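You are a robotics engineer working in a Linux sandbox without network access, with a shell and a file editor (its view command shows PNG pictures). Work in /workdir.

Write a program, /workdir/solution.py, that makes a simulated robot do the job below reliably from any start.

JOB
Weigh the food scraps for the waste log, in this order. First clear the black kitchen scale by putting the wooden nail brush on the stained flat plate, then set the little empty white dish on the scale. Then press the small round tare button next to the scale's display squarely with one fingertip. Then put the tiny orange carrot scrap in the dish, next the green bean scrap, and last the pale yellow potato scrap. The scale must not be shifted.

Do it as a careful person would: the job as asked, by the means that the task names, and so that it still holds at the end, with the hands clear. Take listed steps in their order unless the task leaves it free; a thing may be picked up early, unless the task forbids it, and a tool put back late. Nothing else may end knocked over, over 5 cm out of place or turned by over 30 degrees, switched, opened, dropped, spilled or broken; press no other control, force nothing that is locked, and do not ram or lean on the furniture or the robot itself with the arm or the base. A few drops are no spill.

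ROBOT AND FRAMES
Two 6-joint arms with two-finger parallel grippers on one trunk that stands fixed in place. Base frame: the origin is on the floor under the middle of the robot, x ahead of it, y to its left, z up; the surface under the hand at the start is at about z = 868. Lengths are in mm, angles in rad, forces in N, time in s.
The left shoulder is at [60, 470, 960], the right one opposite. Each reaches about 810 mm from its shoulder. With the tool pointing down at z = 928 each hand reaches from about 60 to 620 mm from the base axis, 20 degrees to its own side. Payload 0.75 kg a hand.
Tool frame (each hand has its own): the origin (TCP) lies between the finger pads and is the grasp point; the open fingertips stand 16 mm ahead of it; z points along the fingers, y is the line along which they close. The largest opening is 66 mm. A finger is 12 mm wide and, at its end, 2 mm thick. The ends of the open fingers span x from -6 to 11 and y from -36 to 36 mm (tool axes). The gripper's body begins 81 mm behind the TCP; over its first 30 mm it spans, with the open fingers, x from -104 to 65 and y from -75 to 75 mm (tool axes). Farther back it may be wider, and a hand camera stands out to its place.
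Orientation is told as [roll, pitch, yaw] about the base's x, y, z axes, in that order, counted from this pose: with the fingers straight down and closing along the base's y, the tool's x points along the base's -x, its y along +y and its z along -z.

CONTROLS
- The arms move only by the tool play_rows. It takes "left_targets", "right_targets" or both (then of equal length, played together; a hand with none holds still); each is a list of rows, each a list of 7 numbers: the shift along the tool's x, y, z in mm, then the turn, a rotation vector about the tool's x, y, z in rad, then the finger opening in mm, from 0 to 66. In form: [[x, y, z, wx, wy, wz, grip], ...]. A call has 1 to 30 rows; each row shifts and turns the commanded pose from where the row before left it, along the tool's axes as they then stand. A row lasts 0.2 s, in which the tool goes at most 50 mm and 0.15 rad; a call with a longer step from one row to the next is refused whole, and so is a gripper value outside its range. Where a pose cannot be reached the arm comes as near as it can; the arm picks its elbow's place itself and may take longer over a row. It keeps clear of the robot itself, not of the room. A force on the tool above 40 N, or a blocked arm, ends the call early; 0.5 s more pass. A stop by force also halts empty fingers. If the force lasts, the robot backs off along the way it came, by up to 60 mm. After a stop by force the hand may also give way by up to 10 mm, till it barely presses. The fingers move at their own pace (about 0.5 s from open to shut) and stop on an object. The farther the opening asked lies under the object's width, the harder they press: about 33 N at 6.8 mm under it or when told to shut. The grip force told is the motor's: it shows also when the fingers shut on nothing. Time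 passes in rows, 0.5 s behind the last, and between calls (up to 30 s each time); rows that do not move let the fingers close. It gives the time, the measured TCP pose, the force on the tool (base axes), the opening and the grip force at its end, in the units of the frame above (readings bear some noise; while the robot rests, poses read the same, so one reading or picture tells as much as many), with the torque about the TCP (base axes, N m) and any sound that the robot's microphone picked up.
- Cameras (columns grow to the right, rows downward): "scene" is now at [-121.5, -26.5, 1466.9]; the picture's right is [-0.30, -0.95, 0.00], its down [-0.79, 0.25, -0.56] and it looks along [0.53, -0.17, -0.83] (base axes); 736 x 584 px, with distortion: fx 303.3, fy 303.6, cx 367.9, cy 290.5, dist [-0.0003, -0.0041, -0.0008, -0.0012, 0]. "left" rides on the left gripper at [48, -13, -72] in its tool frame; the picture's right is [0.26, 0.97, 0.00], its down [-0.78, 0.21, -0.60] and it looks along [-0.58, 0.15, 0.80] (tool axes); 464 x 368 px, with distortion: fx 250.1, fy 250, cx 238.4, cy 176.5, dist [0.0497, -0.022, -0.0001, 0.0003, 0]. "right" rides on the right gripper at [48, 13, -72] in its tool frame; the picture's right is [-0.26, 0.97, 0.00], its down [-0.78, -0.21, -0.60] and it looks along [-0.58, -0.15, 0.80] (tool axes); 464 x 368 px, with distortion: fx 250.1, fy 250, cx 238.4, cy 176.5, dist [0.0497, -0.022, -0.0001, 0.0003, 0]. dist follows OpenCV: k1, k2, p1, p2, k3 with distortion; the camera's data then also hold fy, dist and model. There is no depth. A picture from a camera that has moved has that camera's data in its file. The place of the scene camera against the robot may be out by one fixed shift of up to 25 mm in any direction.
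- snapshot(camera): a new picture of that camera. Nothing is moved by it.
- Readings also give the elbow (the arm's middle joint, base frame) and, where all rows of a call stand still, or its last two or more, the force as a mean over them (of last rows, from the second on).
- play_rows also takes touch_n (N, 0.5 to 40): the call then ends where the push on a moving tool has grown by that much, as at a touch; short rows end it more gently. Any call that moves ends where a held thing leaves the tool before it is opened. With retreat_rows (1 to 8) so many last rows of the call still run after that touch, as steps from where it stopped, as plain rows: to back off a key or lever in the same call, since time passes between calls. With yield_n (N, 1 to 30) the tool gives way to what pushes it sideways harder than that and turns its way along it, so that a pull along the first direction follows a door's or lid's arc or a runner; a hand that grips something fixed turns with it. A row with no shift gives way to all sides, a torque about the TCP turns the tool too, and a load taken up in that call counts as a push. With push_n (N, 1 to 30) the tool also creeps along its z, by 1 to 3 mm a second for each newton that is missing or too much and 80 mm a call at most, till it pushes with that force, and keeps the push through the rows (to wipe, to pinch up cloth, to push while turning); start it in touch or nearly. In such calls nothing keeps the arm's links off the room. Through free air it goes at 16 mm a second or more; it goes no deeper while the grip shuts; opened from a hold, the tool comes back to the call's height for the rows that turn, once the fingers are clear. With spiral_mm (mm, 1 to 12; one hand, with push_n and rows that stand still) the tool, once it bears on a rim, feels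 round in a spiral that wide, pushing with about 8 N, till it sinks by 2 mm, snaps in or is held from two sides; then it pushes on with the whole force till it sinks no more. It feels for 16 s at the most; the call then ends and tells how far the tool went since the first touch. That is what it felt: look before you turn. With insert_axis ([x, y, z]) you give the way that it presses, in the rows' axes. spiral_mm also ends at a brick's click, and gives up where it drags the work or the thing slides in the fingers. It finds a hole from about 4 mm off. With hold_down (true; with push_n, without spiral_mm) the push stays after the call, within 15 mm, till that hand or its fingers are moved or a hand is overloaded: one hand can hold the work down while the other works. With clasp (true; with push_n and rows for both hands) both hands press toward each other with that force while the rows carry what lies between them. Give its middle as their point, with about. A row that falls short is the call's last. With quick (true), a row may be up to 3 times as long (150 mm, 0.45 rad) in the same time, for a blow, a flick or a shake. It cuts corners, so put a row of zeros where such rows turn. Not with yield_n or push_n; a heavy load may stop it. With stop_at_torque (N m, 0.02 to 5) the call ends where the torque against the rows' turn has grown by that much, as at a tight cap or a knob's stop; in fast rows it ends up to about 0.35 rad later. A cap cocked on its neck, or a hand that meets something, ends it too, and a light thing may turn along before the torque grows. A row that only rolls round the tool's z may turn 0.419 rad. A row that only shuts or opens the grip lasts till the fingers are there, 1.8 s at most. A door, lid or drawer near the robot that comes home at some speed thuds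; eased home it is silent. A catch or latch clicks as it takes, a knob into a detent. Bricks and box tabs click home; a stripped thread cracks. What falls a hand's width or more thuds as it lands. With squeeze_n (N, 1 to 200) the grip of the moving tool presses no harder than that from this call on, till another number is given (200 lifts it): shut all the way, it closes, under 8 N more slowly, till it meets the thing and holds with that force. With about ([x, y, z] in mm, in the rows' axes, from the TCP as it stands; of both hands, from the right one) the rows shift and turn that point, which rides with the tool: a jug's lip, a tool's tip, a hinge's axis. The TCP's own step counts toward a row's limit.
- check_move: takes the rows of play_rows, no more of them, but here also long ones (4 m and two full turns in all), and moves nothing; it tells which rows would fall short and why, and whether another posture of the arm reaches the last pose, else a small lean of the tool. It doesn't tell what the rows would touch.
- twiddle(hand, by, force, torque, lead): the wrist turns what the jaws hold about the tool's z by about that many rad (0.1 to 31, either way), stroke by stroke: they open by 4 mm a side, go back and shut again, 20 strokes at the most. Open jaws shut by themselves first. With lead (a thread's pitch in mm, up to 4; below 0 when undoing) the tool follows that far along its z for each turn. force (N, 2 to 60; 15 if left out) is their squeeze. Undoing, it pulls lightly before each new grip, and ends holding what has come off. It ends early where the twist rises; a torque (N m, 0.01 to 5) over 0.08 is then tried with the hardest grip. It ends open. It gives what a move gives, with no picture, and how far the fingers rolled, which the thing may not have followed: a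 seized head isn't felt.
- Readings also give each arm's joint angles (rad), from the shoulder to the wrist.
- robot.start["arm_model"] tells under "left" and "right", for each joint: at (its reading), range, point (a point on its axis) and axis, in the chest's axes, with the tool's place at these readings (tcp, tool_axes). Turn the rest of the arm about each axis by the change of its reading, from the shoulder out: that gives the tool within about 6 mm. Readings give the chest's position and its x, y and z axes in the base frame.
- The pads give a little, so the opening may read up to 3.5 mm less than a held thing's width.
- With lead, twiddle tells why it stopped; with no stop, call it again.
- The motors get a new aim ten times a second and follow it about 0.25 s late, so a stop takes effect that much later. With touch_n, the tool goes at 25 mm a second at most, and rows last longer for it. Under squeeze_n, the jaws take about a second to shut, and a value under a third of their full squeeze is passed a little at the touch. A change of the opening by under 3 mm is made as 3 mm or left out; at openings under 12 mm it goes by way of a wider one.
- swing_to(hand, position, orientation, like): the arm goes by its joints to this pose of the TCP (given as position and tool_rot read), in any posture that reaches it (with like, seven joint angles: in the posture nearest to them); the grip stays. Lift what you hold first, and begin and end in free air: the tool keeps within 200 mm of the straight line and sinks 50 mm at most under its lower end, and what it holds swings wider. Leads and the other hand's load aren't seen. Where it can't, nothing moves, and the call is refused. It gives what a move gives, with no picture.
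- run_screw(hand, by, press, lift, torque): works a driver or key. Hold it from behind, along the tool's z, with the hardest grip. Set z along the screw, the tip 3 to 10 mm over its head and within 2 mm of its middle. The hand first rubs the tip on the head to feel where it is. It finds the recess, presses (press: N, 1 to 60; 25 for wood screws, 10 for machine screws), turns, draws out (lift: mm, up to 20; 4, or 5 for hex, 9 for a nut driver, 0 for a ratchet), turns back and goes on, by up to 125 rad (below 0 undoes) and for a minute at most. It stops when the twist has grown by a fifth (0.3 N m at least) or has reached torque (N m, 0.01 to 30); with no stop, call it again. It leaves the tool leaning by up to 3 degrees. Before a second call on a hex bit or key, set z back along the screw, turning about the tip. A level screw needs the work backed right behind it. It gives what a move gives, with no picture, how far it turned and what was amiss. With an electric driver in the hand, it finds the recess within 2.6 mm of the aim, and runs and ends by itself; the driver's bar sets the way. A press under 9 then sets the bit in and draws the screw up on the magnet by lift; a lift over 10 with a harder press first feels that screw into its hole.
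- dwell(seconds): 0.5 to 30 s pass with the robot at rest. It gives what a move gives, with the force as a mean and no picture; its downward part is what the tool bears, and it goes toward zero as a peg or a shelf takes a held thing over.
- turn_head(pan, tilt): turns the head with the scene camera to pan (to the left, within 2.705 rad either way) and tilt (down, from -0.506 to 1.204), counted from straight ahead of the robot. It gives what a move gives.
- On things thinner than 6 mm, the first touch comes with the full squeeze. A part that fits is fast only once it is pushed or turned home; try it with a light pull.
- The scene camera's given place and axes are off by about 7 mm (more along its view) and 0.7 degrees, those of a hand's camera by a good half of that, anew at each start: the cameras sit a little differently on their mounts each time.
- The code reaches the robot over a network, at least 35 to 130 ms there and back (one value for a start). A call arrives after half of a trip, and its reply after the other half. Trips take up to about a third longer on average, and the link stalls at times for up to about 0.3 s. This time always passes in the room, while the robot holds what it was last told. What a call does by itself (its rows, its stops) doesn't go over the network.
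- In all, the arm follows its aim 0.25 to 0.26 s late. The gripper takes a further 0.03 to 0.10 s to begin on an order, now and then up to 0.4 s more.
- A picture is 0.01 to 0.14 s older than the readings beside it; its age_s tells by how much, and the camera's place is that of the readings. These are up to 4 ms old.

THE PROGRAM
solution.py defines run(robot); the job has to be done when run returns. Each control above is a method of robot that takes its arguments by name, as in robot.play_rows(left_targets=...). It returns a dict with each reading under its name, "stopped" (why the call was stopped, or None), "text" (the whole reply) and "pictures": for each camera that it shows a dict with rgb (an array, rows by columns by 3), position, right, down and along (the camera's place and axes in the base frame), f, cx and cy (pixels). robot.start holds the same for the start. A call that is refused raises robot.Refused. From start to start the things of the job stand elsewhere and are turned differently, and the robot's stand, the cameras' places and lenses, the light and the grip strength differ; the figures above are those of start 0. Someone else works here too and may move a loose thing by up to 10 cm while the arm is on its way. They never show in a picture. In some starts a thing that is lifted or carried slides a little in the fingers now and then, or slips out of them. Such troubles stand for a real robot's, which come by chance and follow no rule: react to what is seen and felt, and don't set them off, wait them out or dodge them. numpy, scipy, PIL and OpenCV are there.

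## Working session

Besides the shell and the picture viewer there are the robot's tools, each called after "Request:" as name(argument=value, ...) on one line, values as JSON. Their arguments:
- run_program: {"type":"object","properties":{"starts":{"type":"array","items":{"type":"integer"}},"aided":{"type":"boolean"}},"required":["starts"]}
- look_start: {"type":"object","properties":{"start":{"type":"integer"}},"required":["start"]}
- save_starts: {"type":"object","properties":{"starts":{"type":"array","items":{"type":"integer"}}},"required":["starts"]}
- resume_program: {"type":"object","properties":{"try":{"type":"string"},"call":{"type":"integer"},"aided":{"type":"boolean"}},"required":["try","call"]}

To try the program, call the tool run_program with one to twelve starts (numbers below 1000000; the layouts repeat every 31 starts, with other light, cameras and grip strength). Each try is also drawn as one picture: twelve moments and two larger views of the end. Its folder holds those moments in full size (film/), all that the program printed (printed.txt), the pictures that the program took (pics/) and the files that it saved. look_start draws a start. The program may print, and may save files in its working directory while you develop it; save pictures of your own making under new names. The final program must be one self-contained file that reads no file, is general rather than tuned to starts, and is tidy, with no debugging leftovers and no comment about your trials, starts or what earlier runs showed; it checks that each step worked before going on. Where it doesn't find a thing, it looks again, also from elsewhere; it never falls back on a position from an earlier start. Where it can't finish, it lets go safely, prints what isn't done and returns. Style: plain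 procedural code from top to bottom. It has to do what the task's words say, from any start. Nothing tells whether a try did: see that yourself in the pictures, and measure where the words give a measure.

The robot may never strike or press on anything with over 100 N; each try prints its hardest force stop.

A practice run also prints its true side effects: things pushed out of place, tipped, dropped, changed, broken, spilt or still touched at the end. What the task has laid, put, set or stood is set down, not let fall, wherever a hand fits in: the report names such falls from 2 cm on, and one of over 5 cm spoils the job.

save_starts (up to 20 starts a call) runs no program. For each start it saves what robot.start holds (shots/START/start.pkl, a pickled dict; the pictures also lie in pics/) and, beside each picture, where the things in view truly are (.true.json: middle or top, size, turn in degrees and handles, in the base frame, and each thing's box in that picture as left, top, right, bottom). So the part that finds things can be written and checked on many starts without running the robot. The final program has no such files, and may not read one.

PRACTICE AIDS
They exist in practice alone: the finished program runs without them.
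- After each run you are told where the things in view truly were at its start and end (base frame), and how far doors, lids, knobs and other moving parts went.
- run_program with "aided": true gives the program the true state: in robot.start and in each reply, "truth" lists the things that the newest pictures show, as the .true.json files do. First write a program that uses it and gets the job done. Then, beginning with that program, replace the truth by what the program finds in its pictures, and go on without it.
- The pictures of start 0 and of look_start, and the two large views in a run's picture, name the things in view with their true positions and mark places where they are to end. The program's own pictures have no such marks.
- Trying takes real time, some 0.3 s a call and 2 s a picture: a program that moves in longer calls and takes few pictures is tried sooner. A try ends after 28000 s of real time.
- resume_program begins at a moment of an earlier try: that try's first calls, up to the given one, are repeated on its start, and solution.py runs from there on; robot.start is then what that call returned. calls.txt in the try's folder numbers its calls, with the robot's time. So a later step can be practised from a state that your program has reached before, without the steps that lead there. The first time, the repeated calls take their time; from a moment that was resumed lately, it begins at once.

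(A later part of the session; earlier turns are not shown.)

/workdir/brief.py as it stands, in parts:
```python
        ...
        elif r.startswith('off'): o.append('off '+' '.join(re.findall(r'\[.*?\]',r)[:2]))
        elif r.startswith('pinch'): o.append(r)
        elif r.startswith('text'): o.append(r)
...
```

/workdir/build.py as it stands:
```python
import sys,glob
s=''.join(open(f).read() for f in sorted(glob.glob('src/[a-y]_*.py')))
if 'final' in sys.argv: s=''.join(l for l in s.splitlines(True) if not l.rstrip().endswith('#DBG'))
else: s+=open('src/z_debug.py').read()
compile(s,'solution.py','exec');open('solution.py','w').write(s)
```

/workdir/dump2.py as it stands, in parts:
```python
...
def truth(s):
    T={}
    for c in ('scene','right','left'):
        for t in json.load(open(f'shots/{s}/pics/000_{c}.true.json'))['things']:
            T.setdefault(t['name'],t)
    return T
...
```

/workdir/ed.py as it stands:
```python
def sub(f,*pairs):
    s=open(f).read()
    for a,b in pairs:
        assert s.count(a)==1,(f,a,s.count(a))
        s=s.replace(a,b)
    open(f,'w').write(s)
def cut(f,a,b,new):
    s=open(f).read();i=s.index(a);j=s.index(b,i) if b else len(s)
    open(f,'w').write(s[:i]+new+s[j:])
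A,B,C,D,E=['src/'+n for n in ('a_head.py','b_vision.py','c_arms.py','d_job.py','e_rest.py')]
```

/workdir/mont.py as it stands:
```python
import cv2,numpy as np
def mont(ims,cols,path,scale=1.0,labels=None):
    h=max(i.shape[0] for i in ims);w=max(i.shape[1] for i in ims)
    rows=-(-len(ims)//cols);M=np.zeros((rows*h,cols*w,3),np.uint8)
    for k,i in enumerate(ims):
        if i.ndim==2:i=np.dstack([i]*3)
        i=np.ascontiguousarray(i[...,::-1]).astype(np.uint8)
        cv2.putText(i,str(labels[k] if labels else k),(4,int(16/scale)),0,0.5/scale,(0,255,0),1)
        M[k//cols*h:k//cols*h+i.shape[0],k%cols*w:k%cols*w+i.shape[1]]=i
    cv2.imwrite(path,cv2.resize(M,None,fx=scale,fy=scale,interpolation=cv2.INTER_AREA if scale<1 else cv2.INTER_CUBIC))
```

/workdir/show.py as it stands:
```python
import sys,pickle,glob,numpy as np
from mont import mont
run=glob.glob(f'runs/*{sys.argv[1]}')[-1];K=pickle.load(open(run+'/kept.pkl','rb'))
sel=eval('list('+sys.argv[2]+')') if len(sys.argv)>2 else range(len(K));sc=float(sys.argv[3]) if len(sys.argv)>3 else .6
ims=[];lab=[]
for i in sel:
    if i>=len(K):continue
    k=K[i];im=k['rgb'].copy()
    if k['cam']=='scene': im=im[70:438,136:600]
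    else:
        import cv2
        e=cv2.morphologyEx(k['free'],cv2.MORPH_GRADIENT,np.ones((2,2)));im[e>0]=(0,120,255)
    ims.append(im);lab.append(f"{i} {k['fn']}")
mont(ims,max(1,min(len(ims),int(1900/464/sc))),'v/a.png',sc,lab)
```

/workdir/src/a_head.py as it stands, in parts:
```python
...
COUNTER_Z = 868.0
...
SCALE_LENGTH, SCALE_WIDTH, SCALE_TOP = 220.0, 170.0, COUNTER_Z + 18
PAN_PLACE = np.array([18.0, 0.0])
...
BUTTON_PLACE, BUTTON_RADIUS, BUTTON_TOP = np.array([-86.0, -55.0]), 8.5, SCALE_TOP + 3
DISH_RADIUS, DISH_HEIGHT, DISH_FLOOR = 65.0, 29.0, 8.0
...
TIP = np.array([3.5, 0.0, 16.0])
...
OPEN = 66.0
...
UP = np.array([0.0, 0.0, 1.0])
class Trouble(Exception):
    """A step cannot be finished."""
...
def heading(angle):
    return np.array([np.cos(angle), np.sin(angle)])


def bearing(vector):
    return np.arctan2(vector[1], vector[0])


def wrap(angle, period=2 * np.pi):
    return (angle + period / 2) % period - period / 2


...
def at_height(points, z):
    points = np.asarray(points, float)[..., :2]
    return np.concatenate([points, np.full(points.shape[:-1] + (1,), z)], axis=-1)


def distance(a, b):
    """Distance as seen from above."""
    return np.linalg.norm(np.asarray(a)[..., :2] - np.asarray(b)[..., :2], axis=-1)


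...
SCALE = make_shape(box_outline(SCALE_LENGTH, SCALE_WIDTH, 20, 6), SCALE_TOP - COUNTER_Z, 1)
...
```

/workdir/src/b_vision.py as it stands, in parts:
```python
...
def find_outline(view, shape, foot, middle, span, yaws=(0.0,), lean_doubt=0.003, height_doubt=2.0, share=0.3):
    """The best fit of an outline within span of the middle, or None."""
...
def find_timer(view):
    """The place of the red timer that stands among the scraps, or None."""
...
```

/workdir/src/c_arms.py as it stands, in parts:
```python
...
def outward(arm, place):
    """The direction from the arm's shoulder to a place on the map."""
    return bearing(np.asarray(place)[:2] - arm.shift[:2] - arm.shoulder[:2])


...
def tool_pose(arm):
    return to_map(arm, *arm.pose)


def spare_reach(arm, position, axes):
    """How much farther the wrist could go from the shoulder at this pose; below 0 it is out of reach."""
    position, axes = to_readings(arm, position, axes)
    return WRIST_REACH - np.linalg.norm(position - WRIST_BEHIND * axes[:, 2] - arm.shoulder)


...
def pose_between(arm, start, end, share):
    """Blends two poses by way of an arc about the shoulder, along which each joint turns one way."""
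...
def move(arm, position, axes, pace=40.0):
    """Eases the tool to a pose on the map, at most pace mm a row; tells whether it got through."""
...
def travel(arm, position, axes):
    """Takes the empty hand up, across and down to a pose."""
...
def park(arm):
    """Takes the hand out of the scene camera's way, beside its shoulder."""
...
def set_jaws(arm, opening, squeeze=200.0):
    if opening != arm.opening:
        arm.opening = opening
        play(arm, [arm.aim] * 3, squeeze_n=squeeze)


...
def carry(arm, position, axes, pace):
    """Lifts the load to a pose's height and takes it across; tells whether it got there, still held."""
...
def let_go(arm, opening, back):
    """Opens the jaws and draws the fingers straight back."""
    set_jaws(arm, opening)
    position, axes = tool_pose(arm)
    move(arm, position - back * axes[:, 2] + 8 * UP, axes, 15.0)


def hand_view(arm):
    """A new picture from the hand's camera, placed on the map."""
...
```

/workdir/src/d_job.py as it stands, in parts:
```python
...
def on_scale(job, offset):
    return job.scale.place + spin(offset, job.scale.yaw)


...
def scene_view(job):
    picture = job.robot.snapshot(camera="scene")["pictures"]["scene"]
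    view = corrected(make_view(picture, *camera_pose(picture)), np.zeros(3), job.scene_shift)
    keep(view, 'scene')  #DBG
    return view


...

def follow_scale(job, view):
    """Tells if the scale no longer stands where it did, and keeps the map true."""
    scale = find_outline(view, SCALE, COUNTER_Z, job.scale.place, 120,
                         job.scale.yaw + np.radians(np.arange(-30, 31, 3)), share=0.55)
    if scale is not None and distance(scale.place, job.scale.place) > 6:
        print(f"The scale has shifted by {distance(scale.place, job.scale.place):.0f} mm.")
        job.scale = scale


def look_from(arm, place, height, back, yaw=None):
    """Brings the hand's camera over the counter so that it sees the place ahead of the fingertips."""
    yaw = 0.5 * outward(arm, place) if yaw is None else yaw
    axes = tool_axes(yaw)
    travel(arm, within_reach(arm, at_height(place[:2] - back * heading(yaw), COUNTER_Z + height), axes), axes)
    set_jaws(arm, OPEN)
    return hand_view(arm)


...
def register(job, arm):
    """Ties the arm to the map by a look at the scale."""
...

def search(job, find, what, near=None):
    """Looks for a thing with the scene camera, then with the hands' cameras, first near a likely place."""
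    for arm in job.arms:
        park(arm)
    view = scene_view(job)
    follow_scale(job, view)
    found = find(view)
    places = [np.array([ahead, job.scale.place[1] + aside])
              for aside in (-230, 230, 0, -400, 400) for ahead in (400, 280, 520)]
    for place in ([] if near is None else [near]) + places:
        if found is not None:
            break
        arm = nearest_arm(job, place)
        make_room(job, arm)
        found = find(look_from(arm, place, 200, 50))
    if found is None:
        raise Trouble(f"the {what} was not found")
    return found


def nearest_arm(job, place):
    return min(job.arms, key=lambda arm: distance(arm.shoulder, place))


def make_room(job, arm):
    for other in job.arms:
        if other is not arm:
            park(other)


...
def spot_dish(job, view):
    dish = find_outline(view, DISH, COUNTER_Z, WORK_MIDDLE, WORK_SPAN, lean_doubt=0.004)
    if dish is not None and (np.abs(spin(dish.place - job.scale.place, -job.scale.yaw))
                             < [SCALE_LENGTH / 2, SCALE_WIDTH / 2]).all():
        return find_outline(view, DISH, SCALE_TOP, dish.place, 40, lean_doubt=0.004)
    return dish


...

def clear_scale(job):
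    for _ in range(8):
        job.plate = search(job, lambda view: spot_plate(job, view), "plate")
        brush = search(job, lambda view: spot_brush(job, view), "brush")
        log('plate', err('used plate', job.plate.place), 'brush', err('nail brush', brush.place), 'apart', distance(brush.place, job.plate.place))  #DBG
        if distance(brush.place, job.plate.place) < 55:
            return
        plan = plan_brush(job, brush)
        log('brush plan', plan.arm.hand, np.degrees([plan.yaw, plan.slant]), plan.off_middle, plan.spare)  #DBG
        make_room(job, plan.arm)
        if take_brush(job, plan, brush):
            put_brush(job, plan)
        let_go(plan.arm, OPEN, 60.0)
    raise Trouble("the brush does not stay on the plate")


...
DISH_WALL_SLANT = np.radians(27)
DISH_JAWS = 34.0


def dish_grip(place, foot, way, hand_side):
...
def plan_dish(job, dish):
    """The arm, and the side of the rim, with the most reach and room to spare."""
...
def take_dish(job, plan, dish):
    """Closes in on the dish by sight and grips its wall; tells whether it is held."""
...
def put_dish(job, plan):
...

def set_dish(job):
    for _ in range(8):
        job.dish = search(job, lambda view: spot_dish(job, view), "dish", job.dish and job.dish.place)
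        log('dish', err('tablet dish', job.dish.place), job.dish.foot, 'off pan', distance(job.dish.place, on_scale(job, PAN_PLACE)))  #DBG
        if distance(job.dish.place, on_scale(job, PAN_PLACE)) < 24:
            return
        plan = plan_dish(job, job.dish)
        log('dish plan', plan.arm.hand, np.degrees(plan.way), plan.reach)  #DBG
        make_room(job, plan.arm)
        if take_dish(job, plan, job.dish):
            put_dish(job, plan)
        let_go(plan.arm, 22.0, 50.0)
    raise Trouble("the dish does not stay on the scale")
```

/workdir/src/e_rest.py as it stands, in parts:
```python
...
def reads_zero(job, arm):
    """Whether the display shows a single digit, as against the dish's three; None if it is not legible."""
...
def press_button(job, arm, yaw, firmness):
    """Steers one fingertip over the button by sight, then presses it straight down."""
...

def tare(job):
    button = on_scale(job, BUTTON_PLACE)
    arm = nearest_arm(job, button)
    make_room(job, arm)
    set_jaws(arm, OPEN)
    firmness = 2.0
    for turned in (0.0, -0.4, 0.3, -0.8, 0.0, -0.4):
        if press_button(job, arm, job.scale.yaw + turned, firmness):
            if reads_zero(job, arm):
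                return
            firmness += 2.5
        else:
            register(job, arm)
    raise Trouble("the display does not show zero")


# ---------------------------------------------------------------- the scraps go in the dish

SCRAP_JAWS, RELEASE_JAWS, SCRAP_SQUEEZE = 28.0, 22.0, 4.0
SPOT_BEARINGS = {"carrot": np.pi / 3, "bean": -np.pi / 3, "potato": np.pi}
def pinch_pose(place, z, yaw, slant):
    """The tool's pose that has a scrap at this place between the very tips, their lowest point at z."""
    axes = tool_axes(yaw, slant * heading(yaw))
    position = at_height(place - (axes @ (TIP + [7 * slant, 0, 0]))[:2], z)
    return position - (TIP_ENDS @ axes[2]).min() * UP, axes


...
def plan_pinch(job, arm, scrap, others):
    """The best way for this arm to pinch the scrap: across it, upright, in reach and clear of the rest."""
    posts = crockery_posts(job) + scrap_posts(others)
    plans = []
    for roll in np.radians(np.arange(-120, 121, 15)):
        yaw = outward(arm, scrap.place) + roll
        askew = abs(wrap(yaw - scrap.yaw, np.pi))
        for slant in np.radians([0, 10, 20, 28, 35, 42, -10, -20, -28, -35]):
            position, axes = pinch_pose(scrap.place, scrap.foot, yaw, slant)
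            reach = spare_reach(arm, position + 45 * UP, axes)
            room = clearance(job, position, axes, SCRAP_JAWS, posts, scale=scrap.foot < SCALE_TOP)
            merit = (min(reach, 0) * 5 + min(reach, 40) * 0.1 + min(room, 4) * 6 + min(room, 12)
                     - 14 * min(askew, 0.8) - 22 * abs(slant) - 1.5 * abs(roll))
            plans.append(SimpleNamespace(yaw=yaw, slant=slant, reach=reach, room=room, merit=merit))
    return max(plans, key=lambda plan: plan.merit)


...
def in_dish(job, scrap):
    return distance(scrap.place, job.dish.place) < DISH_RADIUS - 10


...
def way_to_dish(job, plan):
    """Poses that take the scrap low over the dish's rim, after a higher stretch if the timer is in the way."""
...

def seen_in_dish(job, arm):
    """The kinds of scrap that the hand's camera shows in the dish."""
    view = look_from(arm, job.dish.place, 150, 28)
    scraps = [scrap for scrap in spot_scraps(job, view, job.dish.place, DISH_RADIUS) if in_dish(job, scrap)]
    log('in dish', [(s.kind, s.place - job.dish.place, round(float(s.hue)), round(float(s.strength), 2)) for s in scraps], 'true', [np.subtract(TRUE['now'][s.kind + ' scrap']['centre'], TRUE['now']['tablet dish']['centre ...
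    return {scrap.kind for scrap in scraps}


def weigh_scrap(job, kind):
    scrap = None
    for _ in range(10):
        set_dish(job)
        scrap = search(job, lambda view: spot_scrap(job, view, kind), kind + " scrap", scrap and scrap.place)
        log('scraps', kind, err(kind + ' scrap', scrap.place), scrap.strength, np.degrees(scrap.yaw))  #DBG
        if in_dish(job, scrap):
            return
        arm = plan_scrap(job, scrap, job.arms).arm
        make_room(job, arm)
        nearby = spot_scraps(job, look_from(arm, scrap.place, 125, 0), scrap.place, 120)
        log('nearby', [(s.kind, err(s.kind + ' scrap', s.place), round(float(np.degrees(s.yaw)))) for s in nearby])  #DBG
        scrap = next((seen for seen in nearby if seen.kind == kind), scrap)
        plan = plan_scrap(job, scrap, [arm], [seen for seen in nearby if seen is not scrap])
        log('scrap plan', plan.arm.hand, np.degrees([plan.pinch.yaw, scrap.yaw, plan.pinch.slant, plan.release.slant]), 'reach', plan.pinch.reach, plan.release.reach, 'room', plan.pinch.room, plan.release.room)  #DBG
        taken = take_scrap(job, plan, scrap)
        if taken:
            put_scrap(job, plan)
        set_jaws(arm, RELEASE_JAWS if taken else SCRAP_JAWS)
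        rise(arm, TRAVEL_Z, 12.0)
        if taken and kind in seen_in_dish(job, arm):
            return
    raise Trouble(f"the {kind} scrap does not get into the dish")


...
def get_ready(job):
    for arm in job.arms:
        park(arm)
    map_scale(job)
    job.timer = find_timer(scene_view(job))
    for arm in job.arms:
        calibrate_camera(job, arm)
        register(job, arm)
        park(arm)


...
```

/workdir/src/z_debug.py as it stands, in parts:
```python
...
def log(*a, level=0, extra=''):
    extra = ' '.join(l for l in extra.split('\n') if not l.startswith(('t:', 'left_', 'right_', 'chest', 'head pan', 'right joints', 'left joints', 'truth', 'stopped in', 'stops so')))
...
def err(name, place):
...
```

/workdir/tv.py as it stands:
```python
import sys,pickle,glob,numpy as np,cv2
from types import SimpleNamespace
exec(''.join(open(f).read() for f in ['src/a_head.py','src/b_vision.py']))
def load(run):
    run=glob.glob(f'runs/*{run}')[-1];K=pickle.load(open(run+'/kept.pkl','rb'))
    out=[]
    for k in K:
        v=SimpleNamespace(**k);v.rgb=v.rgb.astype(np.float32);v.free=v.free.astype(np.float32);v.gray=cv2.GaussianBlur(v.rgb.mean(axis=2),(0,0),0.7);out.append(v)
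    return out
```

```bash
cd /workdir && grep -v '^2' runs/015_start17/log.txt | sed -n '/#222 /,/#425 /p' | grep -vE "moved (right|left) (park|rise|travel)" | cut -c1-190 | head -64
```

```text
0 #222 315s touch right at 883.9 in 892.00 870.00 steps [ 1.7  1.4  1.5  1.6  1.3 -0.   0.1 -0. ] trail 8.46 push 13.00 7.60 
0 #222 315s z fix 0.10 0.91 
1 #224 316s pic 55 right take_scrap 
0 #224 316s off [ 2.5 -3.1] [ 2.4 -2.7] (15.50 9.50) 
0 #225 318s pinch 9.90 
1 #226 318s pic 56 right take_scrap 
0 #226 318s way [array([324.1,  24. , 947.9])] 
0 #228 326s play right 20 [344.5  26.4 947.2] [0. 0. 0.] [-1.1, -1.9, -0.9] 0.00 stopped in row 15 (right hand): the held thing left the tool; the commanded pose is now the measured one 
1 #233 333s pic 57 right seen_in_dish 
0 #233 333s in dish [('carrot', array([17.1,  2. ]), 24, 0.63)] true [array([22.,  7.])] 
1 #235 339s pic 58 scene search 
0 #235 339s dish e[4.  3.8] 886.00 off pan 7.72 
1 #236 339s pic 59 scene search 
1 #238 344s pic 60 right search 
1 #240 346s pic 61 right search 
0 #240 346s scraps bean e[-7.1 -9.7] 0.38 -143.61 
1 #242 348s pic 62 right weigh_scrap 
0 #242 348s nearby [('carrot', 'e[-0.8 -4.7]', 55), ('potato', 'e[5.9 0.7]', -153)] 
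0 #242 348s scrap plan right [  89.8 -143.6   20.    20. ] reach 65.89 34.47 room -3.70 6.64 
1 #245 355s pic 63 right straddle_scrap 
0 #245 355s scrap seen 20 (e[ 2.1 -8.2] (16.07 10.02) 79.95 0.36) 
1 #246 357s moved right straddle_scrap [338.1 -34.4 935.7] err [0.1 0.1 2.7] [ 0.3 -0.3 -0.3] tries 1 
1 #247 357s pic 64 right straddle_scrap 
0 #247 357s scrap seen 0 (e[ 2.1 -8.2] (16.19 10.68) 79.92 0.39) 
1 #248 359s moved right straddle_scrap [338.2 -27.6 916.9] err [3.2 0.8 3.5] [ 0.4 -0.5 -0.1] tries 1 
0 #260 368s touch right at 914.1 in 911.87 889.87 steps [0.1 1.  0.5 0.7 0.2 0.7 0.2 0.2] trail 19.63 push 12.30 3.30 
0 #260 368s z fix -10.18 1.01 
1 #262 369s pic 65 right take_scrap 
0 #262 369s off [-11.5   2.9] [-12.2   7.4] (13.82 6.71) 
1 #265 372s pic 66 right straddle_scrap 
0 #265 372s scrap seen 20 (e[  2. -15.] (16.24 11.65) 79.93 0.40) 
1 #266 375s moved right straddle_scrap [333.  -38.3 935.7] err [-1.  -0.1  1.7] [-0.  -0.1 -0.3] tries 1 
1 #267 375s pic 67 right straddle_scrap 
0 #267 375s scrap seen 0 (e[  0.9 -15.6] (15.08 10.97) 79.99 0.40) 
1 #268 377s moved right straddle_scrap [332.  -32.  916.9] err [0.2 0.7 4. ] [ 0.6 -0.   0.2] tries 1 
0 #283 388s touch right at 902.8 in 911.87 889.87 steps [ 2.4  1.4  1.   2.6  1.3  0.1 -0.1 -0. ] trail 16.71 push 12.20 8.40 
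0 #283 388s z fix 1.08 -9.17 
1 #285 389s pic 68 right take_scrap 
0 #285 389s off [ 1.4 -2.5] [-4.7 -3.7] (13.54 10.05) 
0 #286 392s pinch 0.00 
1 #287 392s pic 69 right take_scrap 
1 #292 404s pic 70 scene search 
0 #292 404s dish e[2.1 1.8] 886.00 off pan 36.63 
0 #292 404s dish plan left -96.67 173.72 
1 #295 410s pic 71 left take_dish 
0 #295 410s dish seen (e[-1.2  2.8] 0.51) 
0 #295 410s adopt left q 1.00 share 0.51 lean [-1.3  0.6  0. ] shift [-10.6 -17.7   3. ] vs truth [1.3 2.8 3. ] dyaw 0.04 
1 #296 414s moved left take_dish [318.9 139.9 952.4] err [-0.1 -0.3  0.3] [0.2 0.2 0.2] tries 1 
1 #297 414s pic 72 left take_dish 
0 #297 414s dish still ([ 0.3 -0.2] 0.37) 
1 #298 416s moved left take_dish [317.1 124.1 921.2] err [ 3.5 -2.   3.4] [-0.3 -0.5  0.2] tries 1 
0 #303 420s no touch left 916.97 steps [0.9 1.4 3.1 0.8 1.5] 
1 #304 420s pic 73 left take_dish 
0 #305 422s dish grip 7.60 [-2.4 -0.1 -0.3] 
1 #307 427s moved left carry [304.6  89.  949.1] err [ 2.7  1.6 -1. ] [ 0.4  0.1 -0.1] tries 1 
1 #308 427s pic 74 left put_dish 
1 #309 427s pic 75 scene put_dish 
0 #309 427s dish carried [349.0, 50.0, 931.0] tilt 1 z [914.0, 949.0] 
1 #310 429s moved left set_down [307.3  90.7 931.1] err [ 0.3  0.3 -1.3] [0.1 0.  0.1] tries 1 
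0 #325 441s touch left at 915.9 in 926.07 914.07 steps [1.4 1.1 0.4 0.9 1.  0.1 0.1 0.1] trail 14.21 push 11.30 5.00 
1 #327 442s pic 76 left put_dish 
0 #327 442s dish set [349.0, 50.0, 901.0] tilt 0 z [886.0, 916.0] 
1 #329 446s moved left let_go [293.8 111.  968.4] err [-0.8 -1.7  3.1] [-0.3 -0.  -0.3] tries 1 
1 #332 452s pic 77 scene search 
```

```bash
cd /workdir && python3 show.py 015_start17 "[57,59,61,62,63,64,65,68,69,70,81,82]" 1.0
```

```text
(no output)
```

View /workdir/v/a.png

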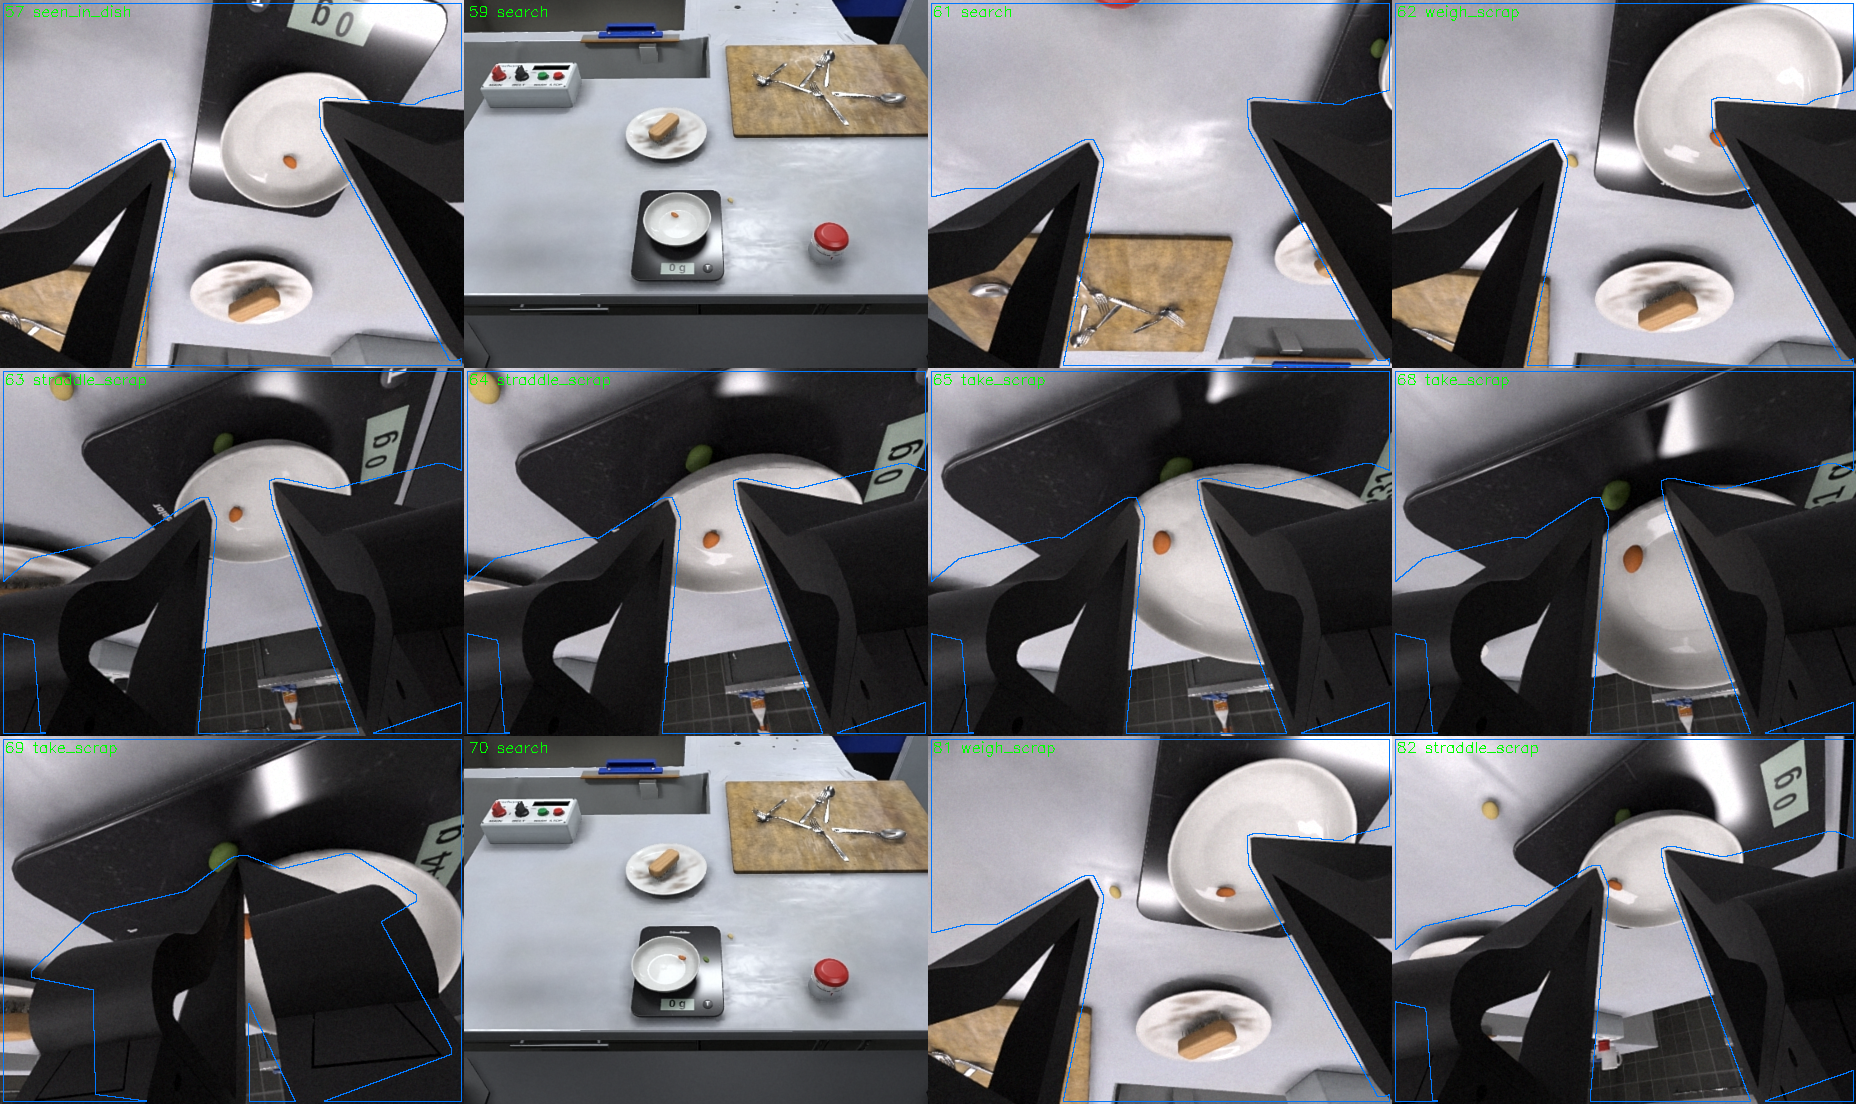

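```bash
cd /workdir && python3 - <<'EOF'
from tv import *
v=load('015_start17')[60]
for k in ('kitchen scale pan','tablet dish','bean scrap','carrot scrap','potato scrap'): print(v.truth[k])
EOF
cat > /tmp/e5.py <<'EOF'
from ed import *
cut(D,"def follow_scale(","def look_from(",'''def refresh_map(job, view):
    """Follows the timer and the scale, and tells if the scale no longer stands where it did."""
    timer = find_timer(view)
    job.timer = job.timer if timer is None else timer
    scale = find_outline(view, SCALE, COUNTER_Z, job.scale.place, 120,
                         job.scale.yaw + np.radians(np.arange(-30, 31, 3)), share=0.55)
    if scale is not None and distance(scale.place, job.scale.place) > 6:
        print(f"The scale has shifted by {distance(scale.place, job.scale.place):.0f} mm.")
        job.scale = scale


''')
cut(D,"def search(","def nearest_arm",'''def search(job, find, what, near=None):
    """Looks for a thing with the scene camera, then with the hands' cameras.

    These look near a likely place, then from both sides under the dish's rim, then all over the counter.
    """
    for arm in job.arms:
        park(arm)
    view = scene_view(job)
    refresh_map(job, view)
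    found = find(view)
    looks = [] if near is None else [(near, None)]
    looks += [(on_scale(job, PAN_PLACE) - 130 * heading(yaw), yaw) for yaw in (1.4, -1.4)]
    looks += [(np.array([ahead, job.scale.place[1] + aside]), None)
              for aside in (-230, 230, 0, -400, 400) for ahead in (400, 280, 520)]
    for place, yaw in looks:
        if found is not None:
            break
        arm = nearest_arm(job, place)
        make_room(job, arm)
        found = find(look_from(arm, place, 200, 50, yaw))
    if found is None:
        raise Trouble(f"the {what} was not found")
    return found


''')
cut(D,"def set_dish(",None,'''def set_dish(job, leeway):
    """Sees to it that the dish stands within leeway of the pan's middle; tells whether it had to act."""
    for attempt in range(8):
        job.dish = search(job, lambda view: spot_dish(job, view), "dish", job.dish and job.dish.place)
        log('dish', err('tablet dish', job.dish.place), job.dish.foot, 'off pan', distance(job.dish.place, on_scale(job, PAN_PLACE)))  #DBG
        if distance(job.dish.place, on_scale(job, PAN_PLACE)) < leeway:
            return attempt > 0
        plan = plan_dish(job, job.dish)
        log('dish plan', plan.arm.hand, np.degrees(plan.way), plan.reach)  #DBG
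        make_room(job, plan.arm)
        if take_dish(job, plan, job.dish):
            put_dish(job, plan)
        let_go(plan.arm, 22.0, 50.0)
    raise Trouble("the dish does not stay on the scale")


''')
sub(D,("DISH_JAWS = 34.0\n","DISH_JAWS = 34.0\nCENTRED, ON_PAN = 24.0, 41.0\n"))
cut(E,"def tare(","# ---------------------------------------------------------------- the scraps go",'''def tare(job):
    """Presses the button till the display shows zero with the dish found still in its place."""
    firmness = 2.0
    for turned in (0.0, 0.0, -0.4, 0.3, -0.8, 0.0, -0.4):
        arm = nearest_arm(job, on_scale(job, BUTTON_PLACE))
        make_room(job, arm)
        set_jaws(arm, OPEN)
        pressed = press_button(job, arm, job.scale.yaw + turned, firmness)
        zero = pressed and reads_zero(job, arm)
        if set_dish(job, CENTRED):
            continue
        if zero:
            return
        firmness += 2.5 if pressed else 0.0
        register(job, arm)
    raise Trouble("the display does not show zero")


''')
sub(E,("< DISH_RADIUS - 10","< DISH_RADIUS - 18"),
("def seen_in_dish(",'''def uncover(job, scrap):
    """Slides the dish off a scrap that has fallen under its rim, if so; tells whether it did."""
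    way = bearing(job.dish.place - scrap.place)
    off_middle = (job.dish.place - on_scale(job, PAN_PLACE)) @ heading(way)
    shift = min(DISH_RADIUS + 23 - distance(job.dish.place, scrap.place), ON_PAN - 7 - off_middle)
    if shift < 8:
        return False
    plans = []
    for arm in job.arms:
        yaw = outward(arm, job.dish.place) + wrap(way - outward(arm, job.dish.place), np.pi)
        for slant in np.radians([20, 32]):
            start, end = (pinch_pose(job.dish.place + (along + 2 - DISH_RADIUS) * heading(way), SCALE_TOP + 15, yaw, slant)
                          for along in (-18, shift))
            reach = min(spare_reach(arm, *start), spare_reach(arm, *end))
            plans.append(SimpleNamespace(arm=arm, start=start, end=end, merit=min(reach, 30) - 20 * slant + 0.01 * reach))
    plan = max(plans, key=lambda plan: plan.merit)
    log('uncover', plan.arm.hand, np.degrees(way), shift, plan.merit)  #DBG
    make_room(job, plan.arm)
    register(job, plan.arm)
    if travel(plan.arm, plan.start[0] + 35 * UP, plan.start[1]) and move(plan.arm, *plan.start, 10.0):
        hand_view(plan.arm)  #DBG
        move(plan.arm, *plan.end, 5.0)
        hand_view(plan.arm)  #DBG
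    move(plan.arm, plan.start[0] + 8 * UP, plan.start[1], 10.0)
    return True


def seen_in_dish('''),
('''        set_dish(job)
        scrap = search''','''        set_dish(job, ON_PAN)
        scrap = search'''),
('''            return
        arm = plan_scrap''','''            return
        if uncover(job, scrap):
            continue
        arm = plan_scrap'''),
('''        if taken and kind in seen_in_dish(job, arm):
            return
''','''        if not taken:
            register(job, arm)
        elif kind in seen_in_dish(job, arm):
            return
'''),
('''    clear_scale(job)
    set_dish(job)
    arm =''','''    clear_scale(job)
    set_dish(job, ON_PAN)
    arm ='''),
('''        set_dish(job)
        undone''','''        set_dish(job, CENTRED)
        undone'''),
("    job.timer = find_timer(scene_view(job))\n",""),
("min(room, 4) * 6 + min(room, 12)\n                     - 14","min(room, 6) * 6 + min(room, 14)\n                     - 14"),
)
EOF
PYTHONPATH=. python3 /tmp/e5.py; python3 build.py; grep -n "set_dish" src/*.py
```

```text
{'name': 'kitchen scale pan', 'top': [348.0, 53.0, 886.0], 'size': [146.0, 140.0], 'yaw': -90.0}
{'name': 'tablet dish', 'centre': [339.0, 55.0, 901.0], 'size': [130.0, 128.0, 30.0], 'yaw': 18.0, 'tilt': 0, 'foot_top_z': [886.0, 916.0]}
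{'name': 'bean scrap', 'centre': [348.0, 1.0, 889.0], 'size': [17.0, 11.0, 6.0], 'yaw': 33.0, 'tilt': 14, 'foot_top_z': [884.0, 893.0]}
{'name': 'carrot scrap', 'centre': [361.0, 62.0, 897.0], 'size': [17.0, 11.0, 6.0], 'yaw': 56.0, 'tilt': 16, 'foot_top_z': [892.0, 902.0]}
{'name': 'potato scrap', 'centre': [423.0, -54.0, 871.0], 'size': [17.0, 11.0, 6.0], 'yaw': -155.0, 'tilt': 11, 'foot_top_z': [866.0, 876.0]}
src/d_job.py:353:def set_dish(job, leeway):
src/e_rest.py:50:        if set_dish(job, CENTRED):
src/e_rest.py:256:        set_dish(job, ON_PAN)
src/e_rest.py:297:    set_dish(job, ON_PAN)
src/e_rest.py:327:        set_dish(job, CENTRED)
```

```bash
cd /workdir && cat > src/zz_inject.py <<'EOF'
_put = put_scrap
_done = set()
def put_scrap(job, plan):
    if plan.kind in _done: return _put(job, plan)
    _done.add(plan.kind)
    rng = np.random.default_rng(int(job.scale.place[0] * 100) + len(_done))
    arm = plan.arm; poses = way_to_dish(job, plan)
    r = rng.uniform(66, 100)
    here = tool_pose(arm); start = (at_height(here[0], poses[-1][0][2]), here[1])
    path = [pose_between(arm, start, poses[-1], s) for s in np.linspace(0, 1, 100)]
    pose = min(path, key=lambda p: abs(distance(p[0] + p[1] @ TIP, job.dish.place) - r))
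    for p in poses[:-1]: carry(arm, *p, 25.0)
    carry(arm, *pose, 25.0); log('INJECT', plan.kind, r)
EOF
python3 - <<'EOF'
s=open('/workdir/build.py').read()
s=s.replace("compile(","if 'inject' in sys.argv: s+=open('src/zz_inject.py').read()\ncompile(")
open('/workdir/build.py','w').write(s)
s=open('/workdir/brief.py').read()
s=s.replace("        elif r.startswith('pinch')","        elif r.startswith(('INJECT','uncover')): o.append(r)\n        elif r.startswith('pinch')")
open('/workdir/brief.py','w').write(s)
EOF
python3 build.py inject
```

```text
(no output)
```

Request:
run_program(starts=[15,10,18,19], aided=true)

```text
start 15: the program ran to its end; ended at 557 s after 364 calls; force stops 0; side effects: peel was dropped, not set down; carrot scrap was let fall 5 cm into its place; picture: runs/016_start15/film.png
truly, at the start (base frame, mm): nail brush middle [360.0, -45.0, 903.0], turned -105.0 degrees; used plate middle [591.0, -65.0, 878.0], turned 178.0 degrees; tablet dish middle [416.0, 175.0, 883.0], turned 100.0 degrees; kitchen scale pan top [360.0, -45.0, 886.0], turned -105.0 degrees; kitchen scale tare button middle [246.0, -72.0, 887.0], slid to -0.0 (shut 0.0, open 2.0); carrot scrap middle [269.0, -211.0, 871.0], turned -81.0 degrees; bean scrap middle [356.0, -282.0, 871.0], turned -136.0 degrees; potato scrap middle [408.0, -309.0, 871.0], turned 111.0 degrees; kitchen scale middle [343.0, -40.0, 877.0], turned -105.0 degrees; dial middle [290.0, -352.0, 916.0], turned to 0.0 degrees (shut 0.0, open 355.0); kitchen timer middle [290.0, -352.0, 885.0], turned -90.0 degrees; top bench drawer unit drawer middle [468.0, 200.0, 744.0], slid to 0.0 (shut 0.0, open 475.0)
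truly, at the end (base frame, mm): nail brush middle [594.0, -68.0, 891.0], turned -142.0 degrees; used plate middle [591.0, -65.0, 878.0], turned 178.0 degrees; tablet dish middle [353.0, -44.0, 901.0], turned 76.0 degrees; kitchen scale pan top [361.0, -44.0, 886.0], turned -105.0 degrees; kitchen scale tare button middle [246.0, -71.0, 887.0], slid to -0.0 (shut 0.0, open 2.0); bean scrap middle [356.0, -282.0, 871.0], turned -136.0 degrees; potato scrap middle [408.0, -309.0, 871.0], turned 111.0 degrees; kitchen scale middle [344.0, -39.0, 877.0], turned -105.0 degrees; dial middle [290.0, -352.0, 916.0], turned to 0.0 degrees (shut 0.0, open 355.0); kitchen timer middle [290.0, -352.0, 885.0], turned -90.0 degrees
truly, parts that move: kitchen scale tare button slides from 0 (shut) to 2 (open) mm: -0 at the start, -0 to 2 on the way, -0 at the end; dial turns from 0 (shut) to 355 (open) degrees: 0 at the start, 0 to 0 on the way, 0 at the end; top bench drawer unit drawer slides from 0 (shut) to 475 (open) mm: 0 at the start, 0 to 0 on the way, 0 at the end; second bench drawer unit drawer slides from 0 (shut) to 475 (open) mm: 0 at the start, 0 to 0 on the way, 0 at the end; red stop button slides from 0 (shut) to 4 (open) mm: -0 at the start, -0 to -0 on the way, -0 at the end; left bench cupboard door turns from 0 (shut) to 108 (open) degrees: 0 at the start, 0 to 0 on the way, 0 at the end
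Stopped: the carrot scrap does not get into the dish. Not done: carrot scrap in the dish, bean scrap in the dish, potato scrap in the dish, last check.

start 10: the program ran to its end; ended at 571 s after 375 calls; force stops 0; side effects: bean scrap was let fall 4 cm into its place; picture: runs/016_start10/film.png
truly, at the start (base frame, mm): nail brush middle [348.0, 22.0, 903.0], turned -90.0 degrees; used plate middle [605.0, 40.0, 878.0], turned 102.0 degrees; tablet dish middle [381.0, 270.0, 883.0], turned 101.0 degrees; kitchen scale pan top [348.0, 22.0, 886.0], turned -90.0 degrees; kitchen scale tare button middle [244.0, -33.0, 887.0], slid to -0.0 (shut 0.0, open 2.0); carrot scrap middle [446.0, -157.0, 871.0], turned -57.0 degrees; bean scrap middle [299.0, -170.0, 871.0], turned 119.0 degrees; kitchen scale middle [330.0, 22.0, 877.0], turned -90.0 degrees; dial middle [290.0, -258.0, 916.0], turned to 0.0 degrees (shut 0.0, open 355.0); kitchen timer middle [290.0, -258.0, 885.0], turned -90.0 degrees; top bench drawer unit drawer middle [468.0, 150.0, 744.0], slid to 0.0 (shut 0.0, open 475.0)
truly, at the end (base frame, mm): nail brush middle [605.0, 39.0, 891.0], turned -40.0 degrees; used plate middle [605.0, 40.0, 878.0], turned 102.0 degrees; tablet dish middle [344.0, 23.0, 901.0], turned 73.0 degrees; kitchen scale pan top [348.0, 22.0, 886.0], turned -90.0 degrees; kitchen scale tare button middle [244.0, -33.0, 887.0], slid to -0.0 (shut 0.0, open 2.0); carrot scrap middle [363.0, 27.0, 897.0], turned 50.0 degrees; potato scrap middle [363.0, -288.0, 871.0], turned -104.0 degrees; kitchen scale middle [330.0, 22.0, 877.0], turned -90.0 degrees; dial middle [290.0, -258.0, 916.0], turned to 0.0 degrees (shut 0.0, open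 355.0); kitchen timer middle [290.0, -258.0, 885.0], turned -90.0 degrees
truly, parts that move: kitchen scale tare button slides from 0 (shut) to 2 (open) mm: -0 at the start, -0 to 2 on the way, -0 at the end; dial turns from 0 (shut) to 355 (open) degrees: 0 at the start, 0 to 0 on the way, 0 at the end; top bench drawer unit drawer slides from 0 (shut) to 475 (open) mm: 0 at the start, 0 to 0 on the way, 0 at the end; second bench drawer unit drawer slides from 0 (shut) to 475 (open) mm: 0 at the start, 0 to 0 on the way, 0 at the end; green wash button slides from 0 (shut) to 4 (open) mm: -0 at the start, -0 to -0 on the way, -0 at the end; red stop button slides from 0 (shut) to 4 (open) mm: -0 at the start, -0 to -0 on the way, -0 at the end; belt switch turns from 0 (shut) to 50 (open) degrees: 0 at the start, 0 to 0 on the way, 0 at the end; main switch turns from 0 (shut) to 90 (open) degrees: 0 at the start, 0 to 0 on the way, 0 at the end
Stopped: the bean scrap was not found. Not done: bean scrap in the dish, potato scrap in the dish, last check.

start 18: the program ran to its end; ended at 523 s after 371 calls; force stops 0; side effects: none; picture: runs/016_start18/film.png
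truly, at the start (base frame, mm): nail brush middle [398.0, 20.0, 903.0], turned -90.0 degrees; used plate middle [621.0, 44.0, 878.0], turned 91.0 degrees; tablet dish middle [461.0, 270.0, 883.0], turned -98.0 degrees; kitchen scale pan top [398.0, 20.0, 886.0], turned -90.0 degrees; kitchen scale tare button middle [294.0, -35.0, 887.0], slid to -0.0 (shut 0.0, open 2.0); carrot scrap middle [438.0, -149.0, 871.0], turned 62.0 degrees; bean scrap middle [466.0, -190.0, 871.0], turned -30.0 degrees; potato scrap middle [498.0, -280.0, 871.0], turned 123.0 degrees; kitchen scale middle [380.0, 20.0, 877.0], turned -90.0 degrees; dial middle [340.0, -260.0, 916.0], turned to 0.0 degrees (shut 0.0, open 355.0); kitchen timer middle [340.0, -260.0, 885.0], turned -90.0 degrees; top bench drawer unit drawer middle [518.0, 150.0, 744.0], slid to 0.0 (shut 0.0, open 475.0)
truly, at the end (base frame, mm): nail brush middle [617.0, 54.0, 891.0], turned -38.0 degrees; used plate middle [621.0, 44.0, 878.0], turned 91.0 degrees; tablet dish middle [400.0, 21.0, 901.0], turned -123.0 degrees; kitchen scale pan top [398.0, 20.0, 886.0], turned -90.0 degrees; kitchen scale tare button middle [294.0, -35.0, 887.0], slid to -0.0 (shut 0.0, open 2.0); carrot scrap middle [415.0, 29.0, 897.0], turned 48.0 degrees; bean scrap middle [394.0, 4.0, 897.0], turned -39.0 degrees; potato scrap middle [396.0, 42.0, 897.0], turned -29.0 degrees; kitchen scale middle [380.0, 20.0, 877.0], turned -90.0 degrees; dial middle [340.0, -260.0, 916.0], turned to 0.0 degrees (shut 0.0, open 355.0); kitchen timer middle [340.0, -260.0, 885.0], turned -90.0 degrees
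truly, parts that move: kitchen scale tare button slides from 0 (shut) to 2 (open) mm: -0 at the start, -0 to 2 on the way, -0 at the end; dial turns from 0 (shut) to 355 (open) degrees: 0 at the start, 0 to 0 on the way, 0 at the end; top bench drawer unit drawer slides from 0 (shut) to 475 (open) mm: 0 at the start, 0 to 0 on the way, 0 at the end; second bench drawer unit drawer slides from 0 (shut) to 475 (open) mm: 0 at the start, 0 to 0 on the way, 0 at the end; red stop button slides from 0 (shut) to 4 (open) mm: -0 at the start, -0 to -0 on the way, -0 at the end; green wash button slides from 0 (shut) to 4 (open) mm: -0 at the start, -0 to -0 on the way, -0 at the end; belt switch turns from 0 (shut) to 50 (open) degrees: 0 at the start, 0 to 0 on the way, 0 at the end; left bench cupboard door turns from 0 (shut) to 108 (open) degrees: 0 at the start, 0 to 0 on the way, 0 at the end
Done: the brush is on the plate, the scale is tared and the three scraps are in the dish.

start 19: the program ran to its end; ended at 672 s after 493 calls; force stops 0; side effects: none; picture: runs/016_start19/film.png
truly, at the start (base frame, mm): nail brush middle [348.0, 35.0, 903.0], turned -90.0 degrees; used plate middle [628.0, 92.0, 878.0], turned -127.0 degrees; tablet dish middle [354.0, 329.0, 883.0], turned -114.0 degrees; kitchen scale pan top [348.0, 35.0, 886.0], turned -90.0 degrees; kitchen scale tare button middle [244.0, -20.0, 887.0], slid to -0.0 (shut 0.0, open 2.0); carrot scrap middle [244.0, -174.0, 871.0], turned -27.0 degrees; bean scrap middle [380.0, -213.0, 871.0], turned -59.0 degrees; potato scrap middle [451.0, -308.0, 871.0], turned -49.0 degrees; kitchen scale middle [330.0, 35.0, 877.0], turned -90.0 degrees; dial middle [290.0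, -245.0, 916.0], turned to 0.0 degrees (shut 0.0, open 355.0); kitchen timer middle [290.0, -245.0, 885.0], turned -90.0 degrees; top bench drawer unit drawer middle [468.0, 300.0, 744.0], slid to 0.0 (shut 0.0, open 475.0)
truly, at the end (base frame, mm): nail brush middle [631.0, 101.0, 891.0], turned -35.0 degrees; used plate middle [628.0, 92.0, 878.0], turned -127.0 degrees; tablet dish middle [353.0, 38.0, 901.0], turned -144.0 degrees; kitchen scale pan top [348.0, 35.0, 886.0], turned -90.0 degrees; kitchen scale tare button middle [244.0, -20.0, 887.0], slid to -0.0 (shut 0.0, open 2.0); carrot scrap middle [369.0, 40.0, 897.0], turned 124.0 degrees; bean scrap middle [353.0, 31.0, 897.0], turned 67.0 degrees; potato scrap middle [344.0, 57.0, 897.0], turned -122.0 degrees; kitchen scale middle [330.0, 35.0, 877.0], turned -90.0 degrees; dial middle [290.0, -245.0, 916.0], turned to 0.0 degrees (shut 0.0, open 355.0); kitchen timer middle [290.0, -245.0, 885.0], turned -90.0 degrees
truly, parts that move: kitchen scale tare button slides from 0 (shut) to 2 (open) mm: -0 at the start, -0 to 2 on the way, -0 at the end; dial turns from 0 (shut) to 355 (open) degrees: 0 at the start, 0 to 0 on the way, 0 at the end; top bench drawer unit drawer slides from 0 (shut) to 475 (open) mm: 0 at the start, 0 to 0 on the way, 0 at the end; second bench drawer unit drawer slides from 0 (shut) to 475 (open) mm: 0 at the start, 0 to 0 on the way, 0 at the end; red stop button slides from 0 (shut) to 4 (open) mm: -0 at the start, -0 to -0 on the way, -0 at the end; green wash button slides from 0 (shut) to 4 (open) mm: -0 at the start, -0 to -0 on the way, -0 at the end; belt switch turns from 0 (shut) to 50 (open) degrees: 0 at the start, 0 to 0 on the way, 0 at the end;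 left bench cupboard door turns from 0 (shut) to 108 (open) degrees: 0 at the start, 0 to 0 on the way, 0 at the end
Done: the brush is on the plate, the scale is tared and the three scraps are in the dish.
```

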